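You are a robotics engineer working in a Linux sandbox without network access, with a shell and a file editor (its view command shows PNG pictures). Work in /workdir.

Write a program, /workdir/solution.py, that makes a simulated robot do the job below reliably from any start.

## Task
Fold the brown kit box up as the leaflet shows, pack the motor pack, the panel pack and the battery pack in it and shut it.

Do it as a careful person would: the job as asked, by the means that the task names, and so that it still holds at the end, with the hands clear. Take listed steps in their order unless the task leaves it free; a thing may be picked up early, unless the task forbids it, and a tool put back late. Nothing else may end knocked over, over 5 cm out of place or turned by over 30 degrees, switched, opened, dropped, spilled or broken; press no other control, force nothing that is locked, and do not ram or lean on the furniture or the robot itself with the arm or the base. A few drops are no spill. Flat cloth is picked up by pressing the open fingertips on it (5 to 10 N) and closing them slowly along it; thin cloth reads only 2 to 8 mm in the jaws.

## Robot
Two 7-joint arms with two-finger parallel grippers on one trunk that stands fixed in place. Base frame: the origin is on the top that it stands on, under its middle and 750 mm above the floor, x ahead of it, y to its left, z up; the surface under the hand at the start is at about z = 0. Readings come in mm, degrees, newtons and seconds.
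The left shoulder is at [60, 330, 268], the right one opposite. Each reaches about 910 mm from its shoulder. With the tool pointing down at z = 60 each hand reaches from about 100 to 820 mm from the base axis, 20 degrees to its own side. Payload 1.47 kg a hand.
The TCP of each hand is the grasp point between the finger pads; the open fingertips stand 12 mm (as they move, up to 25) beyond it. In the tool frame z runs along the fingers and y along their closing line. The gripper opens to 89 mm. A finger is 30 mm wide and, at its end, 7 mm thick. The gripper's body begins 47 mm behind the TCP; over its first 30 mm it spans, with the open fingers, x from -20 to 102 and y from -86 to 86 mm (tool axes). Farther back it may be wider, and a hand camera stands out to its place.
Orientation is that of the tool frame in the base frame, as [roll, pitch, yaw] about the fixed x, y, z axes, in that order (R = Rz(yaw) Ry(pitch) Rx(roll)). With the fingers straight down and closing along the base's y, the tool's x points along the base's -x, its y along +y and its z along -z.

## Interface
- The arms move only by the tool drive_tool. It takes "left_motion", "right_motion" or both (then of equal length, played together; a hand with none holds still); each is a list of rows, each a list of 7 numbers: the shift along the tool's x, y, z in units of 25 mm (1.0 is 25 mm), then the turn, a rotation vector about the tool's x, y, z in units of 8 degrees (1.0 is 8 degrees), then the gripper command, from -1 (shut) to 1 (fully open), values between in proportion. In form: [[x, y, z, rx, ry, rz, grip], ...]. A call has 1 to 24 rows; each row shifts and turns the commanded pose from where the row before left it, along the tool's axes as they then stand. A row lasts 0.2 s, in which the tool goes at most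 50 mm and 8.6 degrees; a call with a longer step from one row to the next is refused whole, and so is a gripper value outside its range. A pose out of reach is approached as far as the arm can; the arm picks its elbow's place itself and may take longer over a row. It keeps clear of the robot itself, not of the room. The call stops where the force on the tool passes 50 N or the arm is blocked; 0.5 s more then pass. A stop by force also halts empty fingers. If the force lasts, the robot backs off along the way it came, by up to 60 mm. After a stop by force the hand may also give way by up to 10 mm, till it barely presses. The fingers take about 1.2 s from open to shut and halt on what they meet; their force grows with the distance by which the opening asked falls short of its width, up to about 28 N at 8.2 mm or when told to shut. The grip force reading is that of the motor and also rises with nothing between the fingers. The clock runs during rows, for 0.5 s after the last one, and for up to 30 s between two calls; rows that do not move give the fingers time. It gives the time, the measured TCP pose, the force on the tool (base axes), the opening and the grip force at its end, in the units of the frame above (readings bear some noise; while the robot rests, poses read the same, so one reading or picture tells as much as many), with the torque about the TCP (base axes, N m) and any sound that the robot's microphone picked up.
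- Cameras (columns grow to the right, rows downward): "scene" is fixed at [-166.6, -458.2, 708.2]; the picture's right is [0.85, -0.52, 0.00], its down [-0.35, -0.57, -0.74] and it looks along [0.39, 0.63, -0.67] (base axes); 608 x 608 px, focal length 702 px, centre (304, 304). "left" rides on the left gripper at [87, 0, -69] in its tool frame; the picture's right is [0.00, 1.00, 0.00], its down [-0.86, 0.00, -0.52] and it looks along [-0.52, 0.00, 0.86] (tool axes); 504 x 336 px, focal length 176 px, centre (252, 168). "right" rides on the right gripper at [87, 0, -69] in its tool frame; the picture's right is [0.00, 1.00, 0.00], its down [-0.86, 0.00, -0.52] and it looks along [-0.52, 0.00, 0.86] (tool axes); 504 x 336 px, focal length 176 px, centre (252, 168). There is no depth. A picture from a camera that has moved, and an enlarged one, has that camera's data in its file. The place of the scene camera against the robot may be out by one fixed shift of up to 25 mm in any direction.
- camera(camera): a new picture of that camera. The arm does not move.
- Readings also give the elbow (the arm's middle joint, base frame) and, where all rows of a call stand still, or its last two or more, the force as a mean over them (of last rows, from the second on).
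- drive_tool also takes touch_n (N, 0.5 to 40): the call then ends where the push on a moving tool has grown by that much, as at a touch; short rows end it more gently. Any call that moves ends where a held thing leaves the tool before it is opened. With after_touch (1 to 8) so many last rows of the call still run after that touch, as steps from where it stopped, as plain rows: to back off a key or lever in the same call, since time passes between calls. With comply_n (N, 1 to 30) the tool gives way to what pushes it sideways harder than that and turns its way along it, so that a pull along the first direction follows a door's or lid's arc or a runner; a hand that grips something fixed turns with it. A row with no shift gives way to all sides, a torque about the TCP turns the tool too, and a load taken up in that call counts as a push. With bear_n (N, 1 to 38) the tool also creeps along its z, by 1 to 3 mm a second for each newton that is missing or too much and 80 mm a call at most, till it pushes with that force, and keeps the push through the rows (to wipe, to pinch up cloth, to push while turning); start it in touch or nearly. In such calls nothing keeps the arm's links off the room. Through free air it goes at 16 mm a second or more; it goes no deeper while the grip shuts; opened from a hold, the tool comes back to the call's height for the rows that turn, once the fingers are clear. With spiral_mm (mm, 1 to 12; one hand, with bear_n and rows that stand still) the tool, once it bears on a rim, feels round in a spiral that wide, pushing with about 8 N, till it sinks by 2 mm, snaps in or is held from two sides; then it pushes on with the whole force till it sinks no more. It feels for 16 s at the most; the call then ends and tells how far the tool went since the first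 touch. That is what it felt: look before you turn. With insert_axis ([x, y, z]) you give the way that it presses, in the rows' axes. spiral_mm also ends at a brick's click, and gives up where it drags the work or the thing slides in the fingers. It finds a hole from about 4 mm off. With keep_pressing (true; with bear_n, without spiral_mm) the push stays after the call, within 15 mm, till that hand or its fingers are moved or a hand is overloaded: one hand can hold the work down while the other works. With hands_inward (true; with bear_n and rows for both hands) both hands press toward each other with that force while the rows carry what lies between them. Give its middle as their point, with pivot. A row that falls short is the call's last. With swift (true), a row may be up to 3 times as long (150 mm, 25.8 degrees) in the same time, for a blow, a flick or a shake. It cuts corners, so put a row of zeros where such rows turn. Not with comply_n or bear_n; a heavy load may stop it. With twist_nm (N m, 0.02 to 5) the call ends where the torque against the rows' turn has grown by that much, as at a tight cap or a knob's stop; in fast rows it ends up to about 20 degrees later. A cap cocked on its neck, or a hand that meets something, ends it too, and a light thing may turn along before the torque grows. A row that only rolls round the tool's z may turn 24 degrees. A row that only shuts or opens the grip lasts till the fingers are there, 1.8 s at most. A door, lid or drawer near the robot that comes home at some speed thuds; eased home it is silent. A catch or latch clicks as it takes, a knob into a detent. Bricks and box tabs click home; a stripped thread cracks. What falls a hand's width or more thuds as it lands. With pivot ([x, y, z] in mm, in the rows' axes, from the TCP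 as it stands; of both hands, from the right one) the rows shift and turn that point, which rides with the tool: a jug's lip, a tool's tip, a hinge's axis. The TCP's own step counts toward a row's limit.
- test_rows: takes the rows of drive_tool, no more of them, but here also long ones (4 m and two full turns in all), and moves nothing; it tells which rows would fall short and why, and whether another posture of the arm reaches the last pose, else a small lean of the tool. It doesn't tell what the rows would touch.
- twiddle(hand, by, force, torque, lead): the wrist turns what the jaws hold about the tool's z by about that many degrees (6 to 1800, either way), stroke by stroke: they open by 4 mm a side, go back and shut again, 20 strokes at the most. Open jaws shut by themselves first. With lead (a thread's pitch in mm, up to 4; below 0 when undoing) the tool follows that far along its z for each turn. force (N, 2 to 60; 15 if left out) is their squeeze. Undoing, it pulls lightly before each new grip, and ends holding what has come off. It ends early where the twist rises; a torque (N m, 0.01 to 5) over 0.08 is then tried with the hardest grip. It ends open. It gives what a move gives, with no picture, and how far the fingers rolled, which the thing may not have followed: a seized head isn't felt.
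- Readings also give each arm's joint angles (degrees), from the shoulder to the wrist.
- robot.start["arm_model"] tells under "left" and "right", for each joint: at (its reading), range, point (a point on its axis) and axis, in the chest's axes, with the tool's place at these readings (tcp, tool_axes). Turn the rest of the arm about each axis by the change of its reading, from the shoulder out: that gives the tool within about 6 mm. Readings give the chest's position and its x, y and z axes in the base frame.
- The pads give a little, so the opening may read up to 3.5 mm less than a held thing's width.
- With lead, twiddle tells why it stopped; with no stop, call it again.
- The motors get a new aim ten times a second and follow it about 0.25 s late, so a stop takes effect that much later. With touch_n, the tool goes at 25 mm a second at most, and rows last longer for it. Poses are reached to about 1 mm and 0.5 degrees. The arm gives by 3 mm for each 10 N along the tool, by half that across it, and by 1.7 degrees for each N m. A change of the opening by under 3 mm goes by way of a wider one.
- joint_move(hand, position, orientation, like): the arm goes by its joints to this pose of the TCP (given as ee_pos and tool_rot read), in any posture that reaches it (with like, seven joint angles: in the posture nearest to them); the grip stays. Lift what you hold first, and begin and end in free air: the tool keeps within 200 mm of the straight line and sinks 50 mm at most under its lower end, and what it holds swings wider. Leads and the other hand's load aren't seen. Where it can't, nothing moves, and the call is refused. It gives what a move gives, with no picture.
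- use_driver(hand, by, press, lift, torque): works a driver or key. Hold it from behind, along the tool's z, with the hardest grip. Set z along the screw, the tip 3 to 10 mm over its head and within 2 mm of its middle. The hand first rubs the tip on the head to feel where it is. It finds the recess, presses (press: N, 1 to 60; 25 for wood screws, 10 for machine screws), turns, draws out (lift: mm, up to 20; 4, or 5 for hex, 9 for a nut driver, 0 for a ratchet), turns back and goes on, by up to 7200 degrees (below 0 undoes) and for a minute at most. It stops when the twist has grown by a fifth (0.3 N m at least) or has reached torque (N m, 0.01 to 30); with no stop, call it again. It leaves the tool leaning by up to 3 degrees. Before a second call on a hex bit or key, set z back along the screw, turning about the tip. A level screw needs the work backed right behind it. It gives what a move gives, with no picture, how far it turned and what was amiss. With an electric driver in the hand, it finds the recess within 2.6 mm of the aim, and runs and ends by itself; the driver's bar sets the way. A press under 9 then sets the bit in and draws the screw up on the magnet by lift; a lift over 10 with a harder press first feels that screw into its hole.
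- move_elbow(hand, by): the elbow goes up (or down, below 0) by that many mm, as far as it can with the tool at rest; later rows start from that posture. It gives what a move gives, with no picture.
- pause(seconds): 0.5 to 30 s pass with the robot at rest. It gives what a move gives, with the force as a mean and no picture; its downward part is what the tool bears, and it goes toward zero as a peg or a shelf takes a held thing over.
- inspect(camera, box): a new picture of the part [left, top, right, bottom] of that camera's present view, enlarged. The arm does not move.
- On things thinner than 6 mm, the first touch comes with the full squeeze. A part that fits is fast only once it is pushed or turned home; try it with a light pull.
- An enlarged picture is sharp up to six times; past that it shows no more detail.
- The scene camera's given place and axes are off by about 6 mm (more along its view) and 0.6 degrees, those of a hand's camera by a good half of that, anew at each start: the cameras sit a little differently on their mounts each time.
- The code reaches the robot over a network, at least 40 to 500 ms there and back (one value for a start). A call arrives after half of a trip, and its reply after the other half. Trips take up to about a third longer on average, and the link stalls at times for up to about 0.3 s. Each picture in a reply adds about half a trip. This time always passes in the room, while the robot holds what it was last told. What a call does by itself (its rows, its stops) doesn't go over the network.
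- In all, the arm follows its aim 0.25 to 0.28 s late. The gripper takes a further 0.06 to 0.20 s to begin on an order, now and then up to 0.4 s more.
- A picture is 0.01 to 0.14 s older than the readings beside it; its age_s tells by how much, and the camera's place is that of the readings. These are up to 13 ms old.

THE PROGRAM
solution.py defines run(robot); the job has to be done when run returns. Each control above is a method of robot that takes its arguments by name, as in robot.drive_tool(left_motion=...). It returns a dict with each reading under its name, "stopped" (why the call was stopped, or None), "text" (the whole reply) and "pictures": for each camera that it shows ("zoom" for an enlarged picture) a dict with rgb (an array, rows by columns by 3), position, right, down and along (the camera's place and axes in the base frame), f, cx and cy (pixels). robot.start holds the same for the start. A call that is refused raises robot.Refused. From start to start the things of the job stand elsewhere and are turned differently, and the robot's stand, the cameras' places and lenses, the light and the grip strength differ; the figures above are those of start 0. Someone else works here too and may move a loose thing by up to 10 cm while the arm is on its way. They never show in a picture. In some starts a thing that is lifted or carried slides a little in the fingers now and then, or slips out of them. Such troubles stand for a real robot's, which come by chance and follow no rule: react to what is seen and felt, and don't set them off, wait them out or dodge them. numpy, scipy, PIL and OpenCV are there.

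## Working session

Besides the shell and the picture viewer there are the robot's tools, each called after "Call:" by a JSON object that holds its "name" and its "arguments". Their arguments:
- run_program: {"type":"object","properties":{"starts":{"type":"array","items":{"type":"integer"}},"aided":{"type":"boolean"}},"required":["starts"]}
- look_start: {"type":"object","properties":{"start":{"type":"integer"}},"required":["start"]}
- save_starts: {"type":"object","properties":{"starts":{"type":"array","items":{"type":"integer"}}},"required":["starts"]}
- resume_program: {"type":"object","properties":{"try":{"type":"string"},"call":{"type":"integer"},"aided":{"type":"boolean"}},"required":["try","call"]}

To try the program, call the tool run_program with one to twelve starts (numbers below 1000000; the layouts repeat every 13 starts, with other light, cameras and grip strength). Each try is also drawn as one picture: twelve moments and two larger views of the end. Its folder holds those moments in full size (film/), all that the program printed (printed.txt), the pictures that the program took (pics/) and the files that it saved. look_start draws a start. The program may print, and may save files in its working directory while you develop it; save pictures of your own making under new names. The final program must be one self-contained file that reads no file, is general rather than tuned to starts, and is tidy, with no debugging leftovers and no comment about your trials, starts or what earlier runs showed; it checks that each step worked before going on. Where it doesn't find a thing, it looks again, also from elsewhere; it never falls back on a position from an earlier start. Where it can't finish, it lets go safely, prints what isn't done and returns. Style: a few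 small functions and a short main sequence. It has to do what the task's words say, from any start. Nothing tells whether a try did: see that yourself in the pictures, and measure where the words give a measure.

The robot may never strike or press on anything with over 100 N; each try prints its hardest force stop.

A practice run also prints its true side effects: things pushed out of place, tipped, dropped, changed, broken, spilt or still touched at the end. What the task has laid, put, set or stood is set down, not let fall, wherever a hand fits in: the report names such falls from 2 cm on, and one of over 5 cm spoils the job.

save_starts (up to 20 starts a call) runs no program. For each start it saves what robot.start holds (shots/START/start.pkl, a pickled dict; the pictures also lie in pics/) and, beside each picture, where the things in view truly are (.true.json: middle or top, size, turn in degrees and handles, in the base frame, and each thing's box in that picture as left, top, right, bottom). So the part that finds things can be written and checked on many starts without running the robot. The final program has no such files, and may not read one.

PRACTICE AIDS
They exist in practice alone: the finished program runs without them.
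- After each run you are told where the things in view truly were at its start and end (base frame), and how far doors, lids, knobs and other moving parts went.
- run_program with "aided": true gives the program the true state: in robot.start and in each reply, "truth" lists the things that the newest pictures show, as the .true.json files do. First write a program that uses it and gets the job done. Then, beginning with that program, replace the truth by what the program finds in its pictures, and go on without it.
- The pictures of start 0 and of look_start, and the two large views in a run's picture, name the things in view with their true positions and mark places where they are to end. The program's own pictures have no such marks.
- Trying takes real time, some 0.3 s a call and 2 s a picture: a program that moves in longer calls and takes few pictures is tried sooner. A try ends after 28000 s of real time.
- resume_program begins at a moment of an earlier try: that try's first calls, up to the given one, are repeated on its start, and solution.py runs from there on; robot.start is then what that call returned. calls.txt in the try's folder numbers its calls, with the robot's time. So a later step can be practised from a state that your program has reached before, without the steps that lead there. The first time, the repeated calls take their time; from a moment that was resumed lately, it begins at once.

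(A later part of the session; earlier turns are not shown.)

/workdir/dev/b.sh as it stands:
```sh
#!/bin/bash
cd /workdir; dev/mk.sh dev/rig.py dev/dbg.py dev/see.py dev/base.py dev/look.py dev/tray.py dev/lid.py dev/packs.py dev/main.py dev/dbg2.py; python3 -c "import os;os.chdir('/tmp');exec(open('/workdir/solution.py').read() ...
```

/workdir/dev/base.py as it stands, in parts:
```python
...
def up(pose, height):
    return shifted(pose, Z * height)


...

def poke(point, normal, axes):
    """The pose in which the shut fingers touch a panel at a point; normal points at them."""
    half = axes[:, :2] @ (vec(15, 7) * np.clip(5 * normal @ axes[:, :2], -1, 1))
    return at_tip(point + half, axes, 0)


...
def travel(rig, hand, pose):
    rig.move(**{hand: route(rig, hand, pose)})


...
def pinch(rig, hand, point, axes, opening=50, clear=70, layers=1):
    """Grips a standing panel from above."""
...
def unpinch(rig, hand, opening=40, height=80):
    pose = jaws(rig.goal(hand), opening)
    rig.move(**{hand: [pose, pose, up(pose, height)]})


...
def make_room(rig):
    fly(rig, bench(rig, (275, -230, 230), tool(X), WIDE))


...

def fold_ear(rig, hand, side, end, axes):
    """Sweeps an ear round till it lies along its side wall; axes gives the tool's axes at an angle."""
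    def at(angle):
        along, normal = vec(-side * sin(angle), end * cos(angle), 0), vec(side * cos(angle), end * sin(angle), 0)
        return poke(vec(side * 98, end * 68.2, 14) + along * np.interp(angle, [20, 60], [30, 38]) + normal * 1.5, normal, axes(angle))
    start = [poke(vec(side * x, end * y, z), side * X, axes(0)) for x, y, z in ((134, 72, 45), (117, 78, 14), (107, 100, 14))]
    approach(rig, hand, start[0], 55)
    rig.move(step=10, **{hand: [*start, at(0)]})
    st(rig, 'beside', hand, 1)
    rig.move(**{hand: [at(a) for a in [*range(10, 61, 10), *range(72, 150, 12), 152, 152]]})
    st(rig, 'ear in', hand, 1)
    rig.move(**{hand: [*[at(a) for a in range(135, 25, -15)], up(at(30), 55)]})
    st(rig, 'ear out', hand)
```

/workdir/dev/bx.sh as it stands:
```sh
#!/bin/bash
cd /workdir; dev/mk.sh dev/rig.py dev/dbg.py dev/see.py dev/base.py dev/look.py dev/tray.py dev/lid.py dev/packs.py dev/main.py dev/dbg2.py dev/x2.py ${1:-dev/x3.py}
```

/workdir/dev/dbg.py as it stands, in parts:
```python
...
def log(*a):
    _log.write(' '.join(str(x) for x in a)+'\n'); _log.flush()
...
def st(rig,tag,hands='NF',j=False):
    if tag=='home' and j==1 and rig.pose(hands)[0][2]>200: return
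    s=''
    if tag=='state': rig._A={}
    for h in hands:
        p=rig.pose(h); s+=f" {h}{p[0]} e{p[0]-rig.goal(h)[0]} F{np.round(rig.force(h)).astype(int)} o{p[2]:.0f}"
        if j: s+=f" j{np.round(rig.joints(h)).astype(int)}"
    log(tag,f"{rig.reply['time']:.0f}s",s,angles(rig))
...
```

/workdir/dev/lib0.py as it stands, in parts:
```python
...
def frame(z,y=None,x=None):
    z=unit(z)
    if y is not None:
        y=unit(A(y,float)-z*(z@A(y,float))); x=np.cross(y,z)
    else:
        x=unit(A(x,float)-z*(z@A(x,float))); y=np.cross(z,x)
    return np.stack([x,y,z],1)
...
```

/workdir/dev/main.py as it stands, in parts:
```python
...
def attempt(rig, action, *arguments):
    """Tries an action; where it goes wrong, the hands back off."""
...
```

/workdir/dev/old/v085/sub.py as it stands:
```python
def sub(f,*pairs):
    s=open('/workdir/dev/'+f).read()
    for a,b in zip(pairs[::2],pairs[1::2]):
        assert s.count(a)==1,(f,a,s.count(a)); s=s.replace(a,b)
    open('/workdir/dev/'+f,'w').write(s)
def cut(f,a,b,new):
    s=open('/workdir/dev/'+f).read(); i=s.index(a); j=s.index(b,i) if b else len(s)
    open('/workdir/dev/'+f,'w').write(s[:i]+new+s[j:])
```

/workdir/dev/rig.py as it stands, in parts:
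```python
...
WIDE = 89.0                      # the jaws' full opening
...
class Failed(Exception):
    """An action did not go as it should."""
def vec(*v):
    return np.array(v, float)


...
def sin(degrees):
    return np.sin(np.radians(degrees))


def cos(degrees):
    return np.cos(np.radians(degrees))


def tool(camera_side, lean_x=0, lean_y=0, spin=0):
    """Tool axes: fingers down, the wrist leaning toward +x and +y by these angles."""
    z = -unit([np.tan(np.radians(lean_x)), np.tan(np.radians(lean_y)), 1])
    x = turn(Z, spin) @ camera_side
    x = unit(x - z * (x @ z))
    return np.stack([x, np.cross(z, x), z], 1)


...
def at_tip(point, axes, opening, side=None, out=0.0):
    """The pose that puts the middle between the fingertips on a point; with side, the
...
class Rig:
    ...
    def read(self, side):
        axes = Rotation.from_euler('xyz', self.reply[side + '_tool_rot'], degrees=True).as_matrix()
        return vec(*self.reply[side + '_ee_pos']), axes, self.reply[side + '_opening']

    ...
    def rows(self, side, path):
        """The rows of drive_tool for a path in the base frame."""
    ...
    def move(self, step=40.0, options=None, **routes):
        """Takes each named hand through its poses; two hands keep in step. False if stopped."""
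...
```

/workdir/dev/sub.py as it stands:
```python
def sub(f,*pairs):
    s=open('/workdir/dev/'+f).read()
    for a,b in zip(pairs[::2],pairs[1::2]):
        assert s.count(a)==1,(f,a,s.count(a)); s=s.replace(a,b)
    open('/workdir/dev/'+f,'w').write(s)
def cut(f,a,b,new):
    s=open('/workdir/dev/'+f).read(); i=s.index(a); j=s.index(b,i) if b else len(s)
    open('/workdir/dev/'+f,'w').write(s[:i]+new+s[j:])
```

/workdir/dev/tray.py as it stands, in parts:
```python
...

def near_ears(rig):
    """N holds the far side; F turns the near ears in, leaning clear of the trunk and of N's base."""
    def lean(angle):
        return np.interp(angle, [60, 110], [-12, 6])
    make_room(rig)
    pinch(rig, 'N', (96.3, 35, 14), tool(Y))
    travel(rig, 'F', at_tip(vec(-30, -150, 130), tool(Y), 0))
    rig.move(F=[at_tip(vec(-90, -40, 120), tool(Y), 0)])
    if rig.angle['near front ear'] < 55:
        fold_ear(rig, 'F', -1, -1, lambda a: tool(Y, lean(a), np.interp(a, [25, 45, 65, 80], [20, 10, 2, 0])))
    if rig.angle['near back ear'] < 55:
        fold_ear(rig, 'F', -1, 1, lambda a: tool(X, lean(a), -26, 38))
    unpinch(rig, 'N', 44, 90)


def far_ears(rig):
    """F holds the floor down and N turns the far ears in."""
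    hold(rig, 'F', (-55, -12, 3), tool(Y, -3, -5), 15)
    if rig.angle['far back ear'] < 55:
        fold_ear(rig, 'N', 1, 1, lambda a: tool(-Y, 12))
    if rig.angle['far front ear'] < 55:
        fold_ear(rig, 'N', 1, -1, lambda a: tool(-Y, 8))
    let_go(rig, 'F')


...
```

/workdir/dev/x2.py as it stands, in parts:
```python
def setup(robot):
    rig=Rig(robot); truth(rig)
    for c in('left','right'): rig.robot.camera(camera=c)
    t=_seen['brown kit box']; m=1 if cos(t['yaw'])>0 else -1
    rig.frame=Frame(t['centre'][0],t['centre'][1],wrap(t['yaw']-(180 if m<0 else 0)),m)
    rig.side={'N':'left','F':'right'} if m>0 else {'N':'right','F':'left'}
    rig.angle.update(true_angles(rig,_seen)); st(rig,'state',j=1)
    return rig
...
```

```bash
cd /workdir; mkdir -p dev/old/v086; cp dev/{rig,see,base,look,tray,lid,packs,main}.py dev/old/v086/; cat > /tmp/e.py <<'EOF'
exec(open('/workdir/dev/sub.py').read())
sub('base.py','''def poke(point, normal, axes):
    """The pose in which the shut fingers touch a panel at a point; normal points at them."""
    half = axes[:, :2] @ (vec(15, 7) * np.clip(5 * normal @ axes[:, :2], -1, 1))
    return at_tip(point + half, axes, 0)
''','''def poke(point, normal, axes, opening=0):
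    """The pose in which the fingers touch a panel at a point; normal points at them. Of open ones, the one toward the lid does."""
    half = axes[:, :2] @ (vec(15, 7) * np.clip(5 * normal @ axes[:, :2], -1, 1))
    return at_tip(point + half, axes, opening, Y if opening else None, 7)
''',
"def fold_ear(rig, hand, side, end, axes):","def fold_ear(rig, hand, side, end, axes, opening=0):",
"normal * 1.5, normal, axes(angle))","normal * 1.5, normal, axes(angle), opening)",
"side * X, axes(0)) for","side * X, axes(0), opening) for",
"""    rig.move(**{hand: [at(a) for a in [*range(10, 61, 10), *range(72, 150, 12), 152, 152]]})
""","""    if not rig.move(options={'touch_n': 8}, **{hand: [at(a) for a in [*range(10, 61, 10), *range(72, 150, 12), 152, 152]]}):
        raise Failed('the ear jams')
""")
sub('tray.py',"""    pinch(rig, 'N', (96.3, 35, 14), tool(Y))
    travel(rig, 'F', at_tip(vec(-30, -150, 130), tool(Y), 0))
""","""    pinch(rig, 'N', (96.3, -30, 14), tool(-Y))
    travel(rig, 'F', at_tip(vec(-30, -150, 130), tool(Y), 0))
""",
"fold_ear(rig, 'F', -1, 1, lambda a: tool(X, lean(a), -26, 38))","fold_ear(rig, 'F', -1, 1, lambda a: tool(X, lean(a), np.interp(a, [30, 70], [-11, 0]), np.interp(a, [60, 110], [45, 30])), WIDE)")
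EOF
python3 /tmp/e.py; cat > dev/x5.py <<'EOF'
def run(robot):
    import itertools
    rig=setup(robot); side,end=-1,1
    def path(axes,opening):
        def at(angle):
            along, normal = vec(-side * sin(angle), end * cos(angle), 0), vec(side * cos(angle), end * sin(angle), 0)
            return poke(vec(side * 98, end * 68.2, 14) + along * np.interp(angle, [20, 60], [30, 38]) + normal * 1.5, normal, axes(angle), opening)
        start = [poke(vec(side * x, end * y, z), side * X, axes(0), opening) for x, y, z in ((134, 72, 45), (117, 78, 14), (107, 100, 14))]
        return [up(start[0],55),*start,*[at(a) for a in (0,15,30,45,60,75,90,110,130,152,90,30)],up(at(30),55)]
    old=fold_ear
    def probe(rig,hand,s,e,axes,opening=0):
        if e>0:
            for s0,s1,lx,ly in itertools.product((35,45),(15,30,45),(-12,-4),(-4,-8,-12,-16)):
                out=[]
                for ly1 in (-6,0,5):
                    P=path(lambda a: tool(X,np.interp(a,[60,110],[lx,4]),np.interp(a,[30,70],[ly,ly1]),np.interp(a,[60,110],[s0,s1])),WIDE)
                    t=robot.test_rows(**{rig.side['F']+'_motion':rig.rows(rig.side['F'],[rig.frame.out(p) for p in P])})['text']
                    out.append(' '.join(f"{a}{'B' if 'body' in b else 'O' if 'other' in b else 'S' if 'itself' in b else 'L'}{float(c):.0f}" for a,b,c in re.findall(r'row (\d+): ([^;]*); short by ([\d.]+)',t)) or 'ok')
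                log('grid',s0,s1,lx,ly,' | '.join(out))
        old(rig,hand,s,e,axes,opening)
    globals()['fold_ear']=probe
    attempt(rig,near_ears); st(rig,'state','')
EOF
dev/bx.sh dev/x5.py
```

```text
(no output)
```

Call:
{"name": "resume_program", "arguments": {"try": "086_start10", "call": 134, "aided": true}}

```text
start 10: the program ran to its end; ended at 259 s after 164 calls; force stops 0; side effects: none; picture: runs/087_start10/film.png
truly, at the start (base frame, mm): brown kit box middle [73.0, -180.0, 2.0], turned -172.0 degrees; motor pack middle [155.0, 72.0, 22.0], turned -1.0 degrees; brown kit box inside top [73.0, -182.0, 3.0], turned -172.0 degrees; panel pack middle [163.0, 150.0, 17.0], turned -10.0 degrees; battery pack middle [171.0, 228.0, 18.0], turned 2.0 degrees; brown kit box left back ear middle [206.0, -257.0, 2.0], turned to 0.0 degrees (shut 90.0, open 0.0); brown kit box left lid wing middle [209.0, -352.0, 2.0], turned to 0.0 degrees (shut 90.0, open 0.0); brown kit box left side middle [192.0, -163.0, 2.0], turned to 0.0 degrees (shut 90.0, open 0.0); pack board middle [163.0, 150.0, 4.0], turned -6.0 degrees; brown kit box left front ear middle [178.0, -66.0, 2.0], turned to -0.0 degrees (shut 90.0, open 0.0); brown kit box back wall middle [87.0, -275.0, 2.0], turned to -0.0 degrees (shut 90.0, open 0.0); brown kit box lid middle [100.0, -365.0, 2.0], turned to 0.0 degrees (shut 90.0, open 0.0)
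truly, at the end (base frame, mm): brown kit box middle [197.0, -141.0, 2.0], turned 180.0 degrees; motor pack middle [161.0, 77.0, 22.0], turned 1.0 degrees; brown kit box inside top [197.0, -143.0, 3.0], turned 180.0 degrees; panel pack middle [166.0, 155.0, 17.0], turned -8.0 degrees; battery pack middle [171.0, 233.0, 18.0], turned 4.0 degrees; brown kit box right back ear middle [103.0, -234.0, 27.0], turned to 22.8 degrees (shut 90.0, open 0.0); brown kit box left side middle [300.0, -142.0, 25.0], turned to 74.0 degrees (shut 90.0, open 0.0); brown kit box right side middle [94.0, -141.0, 25.0], turned to 74.3 degrees (shut 90.0, open 0.0); brown kit box left front ear middle [305.0, -45.0, 23.0], turned to -9.2 degrees (shut 90.0, open 0.0); brown kit box back wall middle [196.0, -237.0, 2.0], turned to -0.0 degrees (shut 90.0, open 0.0); brown kit box right front ear middle [122.0, -65.0, 32.0], turned to 74.7 degrees (shut 90.0, open 0.0); brown kit box left back ear middle [304.0, -237.0, 23.0], turned to -9.2 degrees (shut 90.0, open 0.0); brown kit box front wall middle [198.0, -46.0, 2.0], turned to 0.1 degrees (shut 90.0, open 0.0); brown kit box wall top middle [198.0, -18.0, 2.0], turned to -0.0 degrees (shut 90.0, open 0.0); brown kit box lid middle [196.0, -328.0, 2.0], turned to 0.1 degrees (shut 90.0, open 0.0); brown kit box inner wall middle [198.0, 9.0, 2.0], turned to 0.0 degrees (shut 90.0, open 0.0)
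truly, parts that move: brown kit box left back ear turns from 90 (shut) to 0 (open) degrees: 0 at the start, -22.1 to 0 on the way, -9.2 at the end; brown kit box left lid wing turns from 90 (shut) to 0 (open) degrees: 0 at the start, 0 to 0 on the way, 0 at the end; brown kit box left side turns from 90 (shut) to 0 (open) degrees: 0 at the start, 0 to 145.3 on the way, 74 at the end; brown kit box left front ear turns from 90 (shut) to 0 (open) degrees: -0 at the start, -22.2 to 0.1 on the way, -9.2 at the end; brown kit box back wall turns from 90 (shut) to 0 (open) degrees: -0 at the start, -1 to 0.1 on the way, -0 at the end; brown kit box lid turns from 90 (shut) to 0 (open) degrees: 0 at the start, -0.1 to 0.3 on the way, 0.1 at the end; brown kit box front wall turns from 90 (shut) to 0 (open) degrees: -0 at the start, -0 to 0.3 on the way, 0.1 at the end; brown kit box wall top turns from 90 (shut) to 0 (open) degrees: -0 at the start, -0 to -0 on the way, -0 at the end
near_ears: a pose was out of reach
```

```bash
cd /workdir; cat runs/087_start10/log.txt | sed 's/  */ /g' | cut -c1-260
```

```text
state 194s N[115.6 186. 342.8] e[0. 0. 0.] F[0 0 0] o88 j[ 51 -58 -27 135 -23 100 32] F[ -1.9 -78.4 231.3] e[0. 0. 0.] F[0 0 0] o89 j[ 61 -23 8 144 15 42 -30] fbe=-9 ffe=-9 fs=74 nbe=-10 nfe=-10 ns=75 box[0 0 2] -0
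pinched 206s N[ 96.8 -30.7 38.2] e[0. 0. 0.] F[-1 0 0] o3 j[102 -12 -64 161 -25 27 -26] fs=90 box[0 1 2] -0
beside 214s F[-112.4 -94.5 37.7] e[0. 0. 0.] F[-1 0 0] o0 j[ 68 18 26 130 -22 57 20] nfe=10 ns=81 box[1 1 2] -0
ear in 220s F[-68.9 -49.8 37.4] e[0. 0. 0.] F[ 1 -2 0] o0 j[ 53 14 27 138 -1 31 -12] nfe=146 ns=69 box[1 2 2] -0
ear out 223s F[ -97.1 -103. 94. ] e[0. 0. 0.] F[0 0 0] o0 nfe=75 ns=66 box[1 1 2] -0
grid 35 15 -12 -4 ok | 12O13 | 12O14
grid 35 15 -12 -8 ok | 12O13 | 12O14
grid 35 15 -12 -12 ok | 12O13 | 12O14
grid 35 15 -12 -16 ok | 12O13 | 12O14
grid 35 15 -4 -4 11O9 | 11O14 | 11O8
grid 35 15 -4 -8 11O6 | 11O14 | 11O7
grid 35 15 -4 -12 11O7 | 11O14 | 11O7
grid 35 15 -4 -16 11O7 | 11O14 | 10O4
grid 35 30 -12 -4 12O12 | 12O16 | 12O14
grid 35 30 -12 -8 12O11 | 12O15 | 12O13
grid 35 30 -12 -12 12O11 | 12O15 | 12O14
grid 35 30 -12 -16 12O11 | 12O15 | 12O14
grid 35 30 -4 -4 10O12 | 10O10 | 11O7
grid 35 30 -4 -8 10O11 | 10O9 | 11O7
grid 35 30 -4 -12 10O12 | 10O6 | 11O7
grid 35 30 -4 -16 10O11 | 10O4 | 10O5
grid 35 45 -12 -4 12O12 | 11O4 | 12O11
grid 35 45 -12 -8 12O11 | 11O3 | 12O11
grid 35 45 -12 -12 12O11 | 11O5 | 11O10
grid 35 45 -12 -16 12O11 | 11O3 | 10O6
grid 35 45 -4 -4 10O14 | 10O7 | 11O6
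grid 35 45 -4 -8 10O12 | 10O7 | 11O6
grid 35 45 -4 -12 10O13 | 10O7 | 11O9
grid 35 45 -4 -16 10O13 | 10O7 | 10O6
grid 45 15 -12 -4 ok | 12O16 | 12O18
grid 45 15 -12 -8 ok | 12O16 | 12O18
grid 45 15 -12 -12 ok | 12O16 | 12O17
grid 45 15 -12 -16 ok | 12O16 | 12O18
grid 45 15 -4 -4 11O16 | 10O4 | 11O9
grid 45 15 -4 -8 11O16 | 10O4 | 11O9
grid 45 15 -4 -12 11O16 | 10O4 | 11O9
grid 45 15 -4 -16 11O16 | 10O4 | 11O9
grid 45 30 -12 -4 12O17 | 12O20 | 12O16
grid 45 30 -12 -8 12O17 | 12O20 | 12O17
grid 45 30 -12 -12 12O16 | 12O20 | 12O17
grid 45 30 -12 -16 12O16 | 12O20 | 10O4
grid 45 30 -4 -4 10O4 | 10O4 | 11O6
grid 45 30 -4 -8 10O5 | 10O4 | 11O8
grid 45 30 -4 -12 10O4 | 10O5 | 11O7
grid 45 30 -4 -16 10O4 | 10O6 | 11O7
grid 45 45 -12 -4 12O16 | 11O6 | 12O15
grid 45 45 -12 -8 12O16 | 11O5 | 12O13
grid 45 45 -12 -12 12O16 | 11O4 | 10O5
grid 45 45 -12 -16 12O16 | 11O4 | 10O5
grid 45 45 -4 -4 10O6 | 10O5 | 11O5
grid 45 45 -4 -8 10O5 | 10O8 | 11O6
grid 45 45 -4 -12 10O5 | 10O8 | 11O6
grid 45 45 -4 -16 9O11 | 10O5 | 11O6
beside 247s F[-81.3 54.2 22.5] e[0. 0. 0.] F[-1 1 -1] o88 j[ 71 26 16 124 -45 24 78] nbe=-1 ns=77 box[1 1 2] -0
 ! 14 left hand out of reach, approached as far as the arm can: row 6 (row 6: the arm would meet the other arm; short by 11.0 mm and 3.0 degrees)
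TROUBLE near_ears a pose was out of reach
at 249s N[ 97.4 -30.9 38.1] e[ 0.6 -0.2 -0.1] F[1 0 0] o3 j[104 -13 -66 161 -27 27 -25] F[-37.2 66. 30.9] e[0. 0. 0.] F[-1 0 0] o88 j[ 66 29 19 116 -37 34 65] nbe=51 ns=84 box[1 2 2] -0
state 259s fbe=-9 ffe=-9 fs=74 nbe=23 nfe=75 ns=74 box[15 -2 2] -2
```

```bash
cd /workdir; cat > /tmp/e.py <<'EOF'
exec(open('/workdir/dev/sub.py').read())
cut('tray.py','def near_ears','def far_ears','''def near_ears(rig):
    """N holds the far side; F turns the near ears in, leaning clear of the trunk and of N."""
    def front(angle):
        return tool(Y, np.interp(angle, [60, 110], [-12, 6]), np.interp(angle, [25, 45, 65, 80], [20, 10, 2, 0]))

    def back(angle):
        return tool(X, *[np.interp(angle, [50, 110], ends) for ends in ((-13, -2), (-10, -8), (45, 12))])
    make_room(rig)
    pinch(rig, 'N', (98, -30, 14), tool(-Y, 7), 44)
    travel(rig, 'F', at_tip(vec(-30, -150, 130), tool(Y), 0))
    rig.move(F=[at_tip(vec(-90, -40, 120), tool(Y), 0)])
    if rig.angle['near front ear'] < 55:
        fold_ear(rig, 'F', -1, -1, front)
    if rig.angle['near back ear'] < 55:
        fold_ear(rig, 'F', -1, 1, back, WIDE)
    unpinch(rig, 'N', 44, 90)


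''')
EOF
python3 /tmp/e.py; sed -n '/^def near_ears/,/^def front_wall/p' dev/tray.py; cat > dev/x4.py <<'EOF'
def run(robot):
    rig=setup(robot)
    attempt(rig,near_ears); st(rig,'state','')
EOF
dev/bx.sh dev/x4.py
```

```text
def near_ears(rig):
    """N holds the far side; F turns the near ears in, leaning clear of the trunk and of N."""
    def front(angle):
        return tool(Y, np.interp(angle, [60, 110], [-12, 6]), np.interp(angle, [25, 45, 65, 80], [20, 10, 2, 0]))

    def back(angle):
        return tool(X, *[np.interp(angle, [50, 110], ends) for ends in ((-13, -2), (-10, -8), (45, 12))])
    make_room(rig)
    pinch(rig, 'N', (98, -30, 14), tool(-Y, 7), 44)
    travel(rig, 'F', at_tip(vec(-30, -150, 130), tool(Y), 0))
    rig.move(F=[at_tip(vec(-90, -40, 120), tool(Y), 0)])
    if rig.angle['near front ear'] < 55:
        fold_ear(rig, 'F', -1, -1, front)
    if rig.angle['near back ear'] < 55:
        fold_ear(rig, 'F', -1, 1, back, WIDE)
    unpinch(rig, 'N', 44, 90)


def far_ears(rig):
    """F holds the floor down and N turns the far ears in."""
    hold(rig, 'F', (-55, -12, 3), tool(Y, -3, -5), 15)
    if rig.angle['far back ear'] < 55:
        fold_ear(rig, 'N', 1, 1, lambda a: tool(-Y, 12))
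    if rig.angle['far front ear'] < 55:
        fold_ear(rig, 'N', 1, -1, lambda a: tool(-Y, 8))
    let_go(rig, 'F')


def front_wall(rig):
```

Call:
{"name": "resume_program", "arguments": {"try": "086_start10", "call": 134, "aided": true}}

```text
start 10: the program ran to its end; ended at 241 s after 16 calls; force stops 0; side effects: none; picture: runs/088_start10/film.png
truly, at the start (base frame, mm): brown kit box middle [73.0, -180.0, 2.0], turned -172.0 degrees; motor pack middle [155.0, 72.0, 22.0], turned -1.0 degrees; brown kit box inside top [73.0, -182.0, 3.0], turned -172.0 degrees; panel pack middle [163.0, 150.0, 17.0], turned -10.0 degrees; battery pack middle [171.0, 228.0, 18.0], turned 2.0 degrees; brown kit box left back ear middle [206.0, -257.0, 2.0], turned to 0.0 degrees (shut 90.0, open 0.0); brown kit box left lid wing middle [209.0, -352.0, 2.0], turned to 0.0 degrees (shut 90.0, open 0.0); brown kit box left side middle [192.0, -163.0, 2.0], turned to 0.0 degrees (shut 90.0, open 0.0); pack board middle [163.0, 150.0, 4.0], turned -6.0 degrees; brown kit box left front ear middle [178.0, -66.0, 2.0], turned to -0.0 degrees (shut 90.0, open 0.0); brown kit box back wall middle [87.0, -275.0, 2.0], turned to -0.0 degrees (shut 90.0, open 0.0); brown kit box lid middle [100.0, -365.0, 2.0], turned to 0.0 degrees (shut 90.0, open 0.0)
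truly, at the end (base frame, mm): brown kit box middle [182.0, -143.0, 2.0], turned 178.0 degrees; motor pack middle [161.0, 77.0, 22.0], turned 1.0 degrees; brown kit box inside top [182.0, -144.0, 3.0], turned 178.0 degrees; panel pack middle [166.0, 155.0, 17.0], turned -8.0 degrees; battery pack middle [171.0, 233.0, 18.0], turned 4.0 degrees; brown kit box right back ear middle [101.0, -214.0, 33.0], turned to 76.5 degrees (shut 90.0, open 0.0); brown kit box right side middle [78.0, -139.0, 24.0], turned to 71.3 degrees (shut 90.0, open 0.0); brown kit box left side middle [285.0, -146.0, 25.0], turned to 74.4 degrees (shut 90.0, open 0.0); brown kit box back wall middle [179.0, -238.0, 2.0], turned to -0.0 degrees (shut 90.0, open 0.0); brown kit box left front ear middle [293.0, -49.0, 23.0], turned to -9.3 degrees (shut 90.0, open 0.0); brown kit box right front ear middle [108.0, -64.0, 33.0], turned to 74.7 degrees (shut 90.0, open 0.0); brown kit box left back ear middle [286.0, -241.0, 23.0], turned to -9.2 degrees (shut 90.0, open 0.0); brown kit box lid middle [176.0, -329.0, 2.0], turned to 0.0 degrees (shut 90.0, open 0.0); brown kit box front wall middle [186.0, -47.0, 2.0], turned to 0.1 degrees (shut 90.0, open 0.0); brown kit box wall top middle [187.0, -19.0, 2.0], turned to 0.0 degrees (shut 90.0, open 0.0); brown kit box inner wall middle [187.0, 7.0, 2.0], turned to 0.0 degrees (shut 90.0, open 0.0)
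truly, parts that move: brown kit box left back ear turns from 90 (shut) to 0 (open) degrees: 0 at the start, -9.3 to 0 on the way, -9.2 at the end; brown kit box left lid wing turns from 90 (shut) to 0 (open) degrees: 0 at the start, 0 to 0 on the way, 0 at the end; brown kit box left side turns from 90 (shut) to 0 (open) degrees: 0 at the start, 0 to 83.2 on the way, 74.4 at the end; brown kit box left front ear turns from 90 (shut) to 0 (open) degrees: -0 at the start, -9.3 to -0 on the way, -9.3 at the end; brown kit box back wall turns from 90 (shut) to 0 (open) degrees: -0 at the start, -0 to -0 on the way, -0 at the end; brown kit box lid turns from 90 (shut) to 0 (open) degrees: 0 at the start, -0.1 to 0 on the way, 0 at the end; brown kit box front wall turns from 90 (shut) to 0 (open) degrees: 0.2 at the start, 0.1 to 0.2 on the way, 0.1 at the end; brown kit box wall top turns from 90 (shut) to 0 (open) degrees: 0 at the start, 0 to 0 on the way, 0 at the end
```

```bash
cd /workdir; cat $(ls -d runs/08[89]* | tail -1)/log.txt | sed 's/  */ /g' | cut -c1-260
```

```text
state 194s N[115.6 186. 342.8] e[0. 0. 0.] F[0 0 0] o88 j[ 51 -58 -27 135 -23 100 32] F[ -1.9 -78.4 231.3] e[0. 0. 0.] F[0 0 0] o89 j[ 61 -23 8 144 15 42 -30] fbe=-9 ffe=-9 fs=74 nbe=-10 nfe=-10 ns=75 box[0 0 2] -0
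pinched 206s N[101.6 -30.7 39. ] e[0. 0. 0.] F[0 0 0] o3 j[115 -13 -78 157 -15 32 -36] fs=83 box[0 0 2] -0
beside 215s F[-111.4 -93.9 37.6] e[0. 0. 0.] F[-1 0 0] o0 j[ 68 18 25 130 -22 57 20] nfe=12 ns=82 box[1 1 2] -0
ear in 220s F[-69.5 -50.6 37.7] e[0. 0. 0.] F[ 0 -1 0] o0 j[ 53 14 27 138 -1 31 -12] nfe=147 ns=69 box[0 1 2] -0
ear out 223s F[ -96.4 -103.7 93.7] e[0. 0. 0.] F[ 1 -1 -1] o0 nfe=75 box[0 1 2] -0
beside 230s F[-80.4 54.7 23.6] e[0. 0. 0.] F[0 1 0] o89 j[ 71 26 16 123 -45 27 77] nbe=1 ns=77 box[1 1 2] -0
ear in 236s F[-55.3 -6.6 21.1] e[0. 0. 0.] F[1 1 2] o89 j[ 59 20 21 136 -23 19 85] nbe=149 ns=74 box[0 0 2] -0
ear out 239s F[-64. 50.6 78.4] e[0. 0. 0.] F[-1 0 0] o89 nbe=76 box[0 1 2] -0
state 241s fbe=-9 ffe=-9 fs=74 nbe=76 nfe=75 ns=71 box[0 1 2] -0
```

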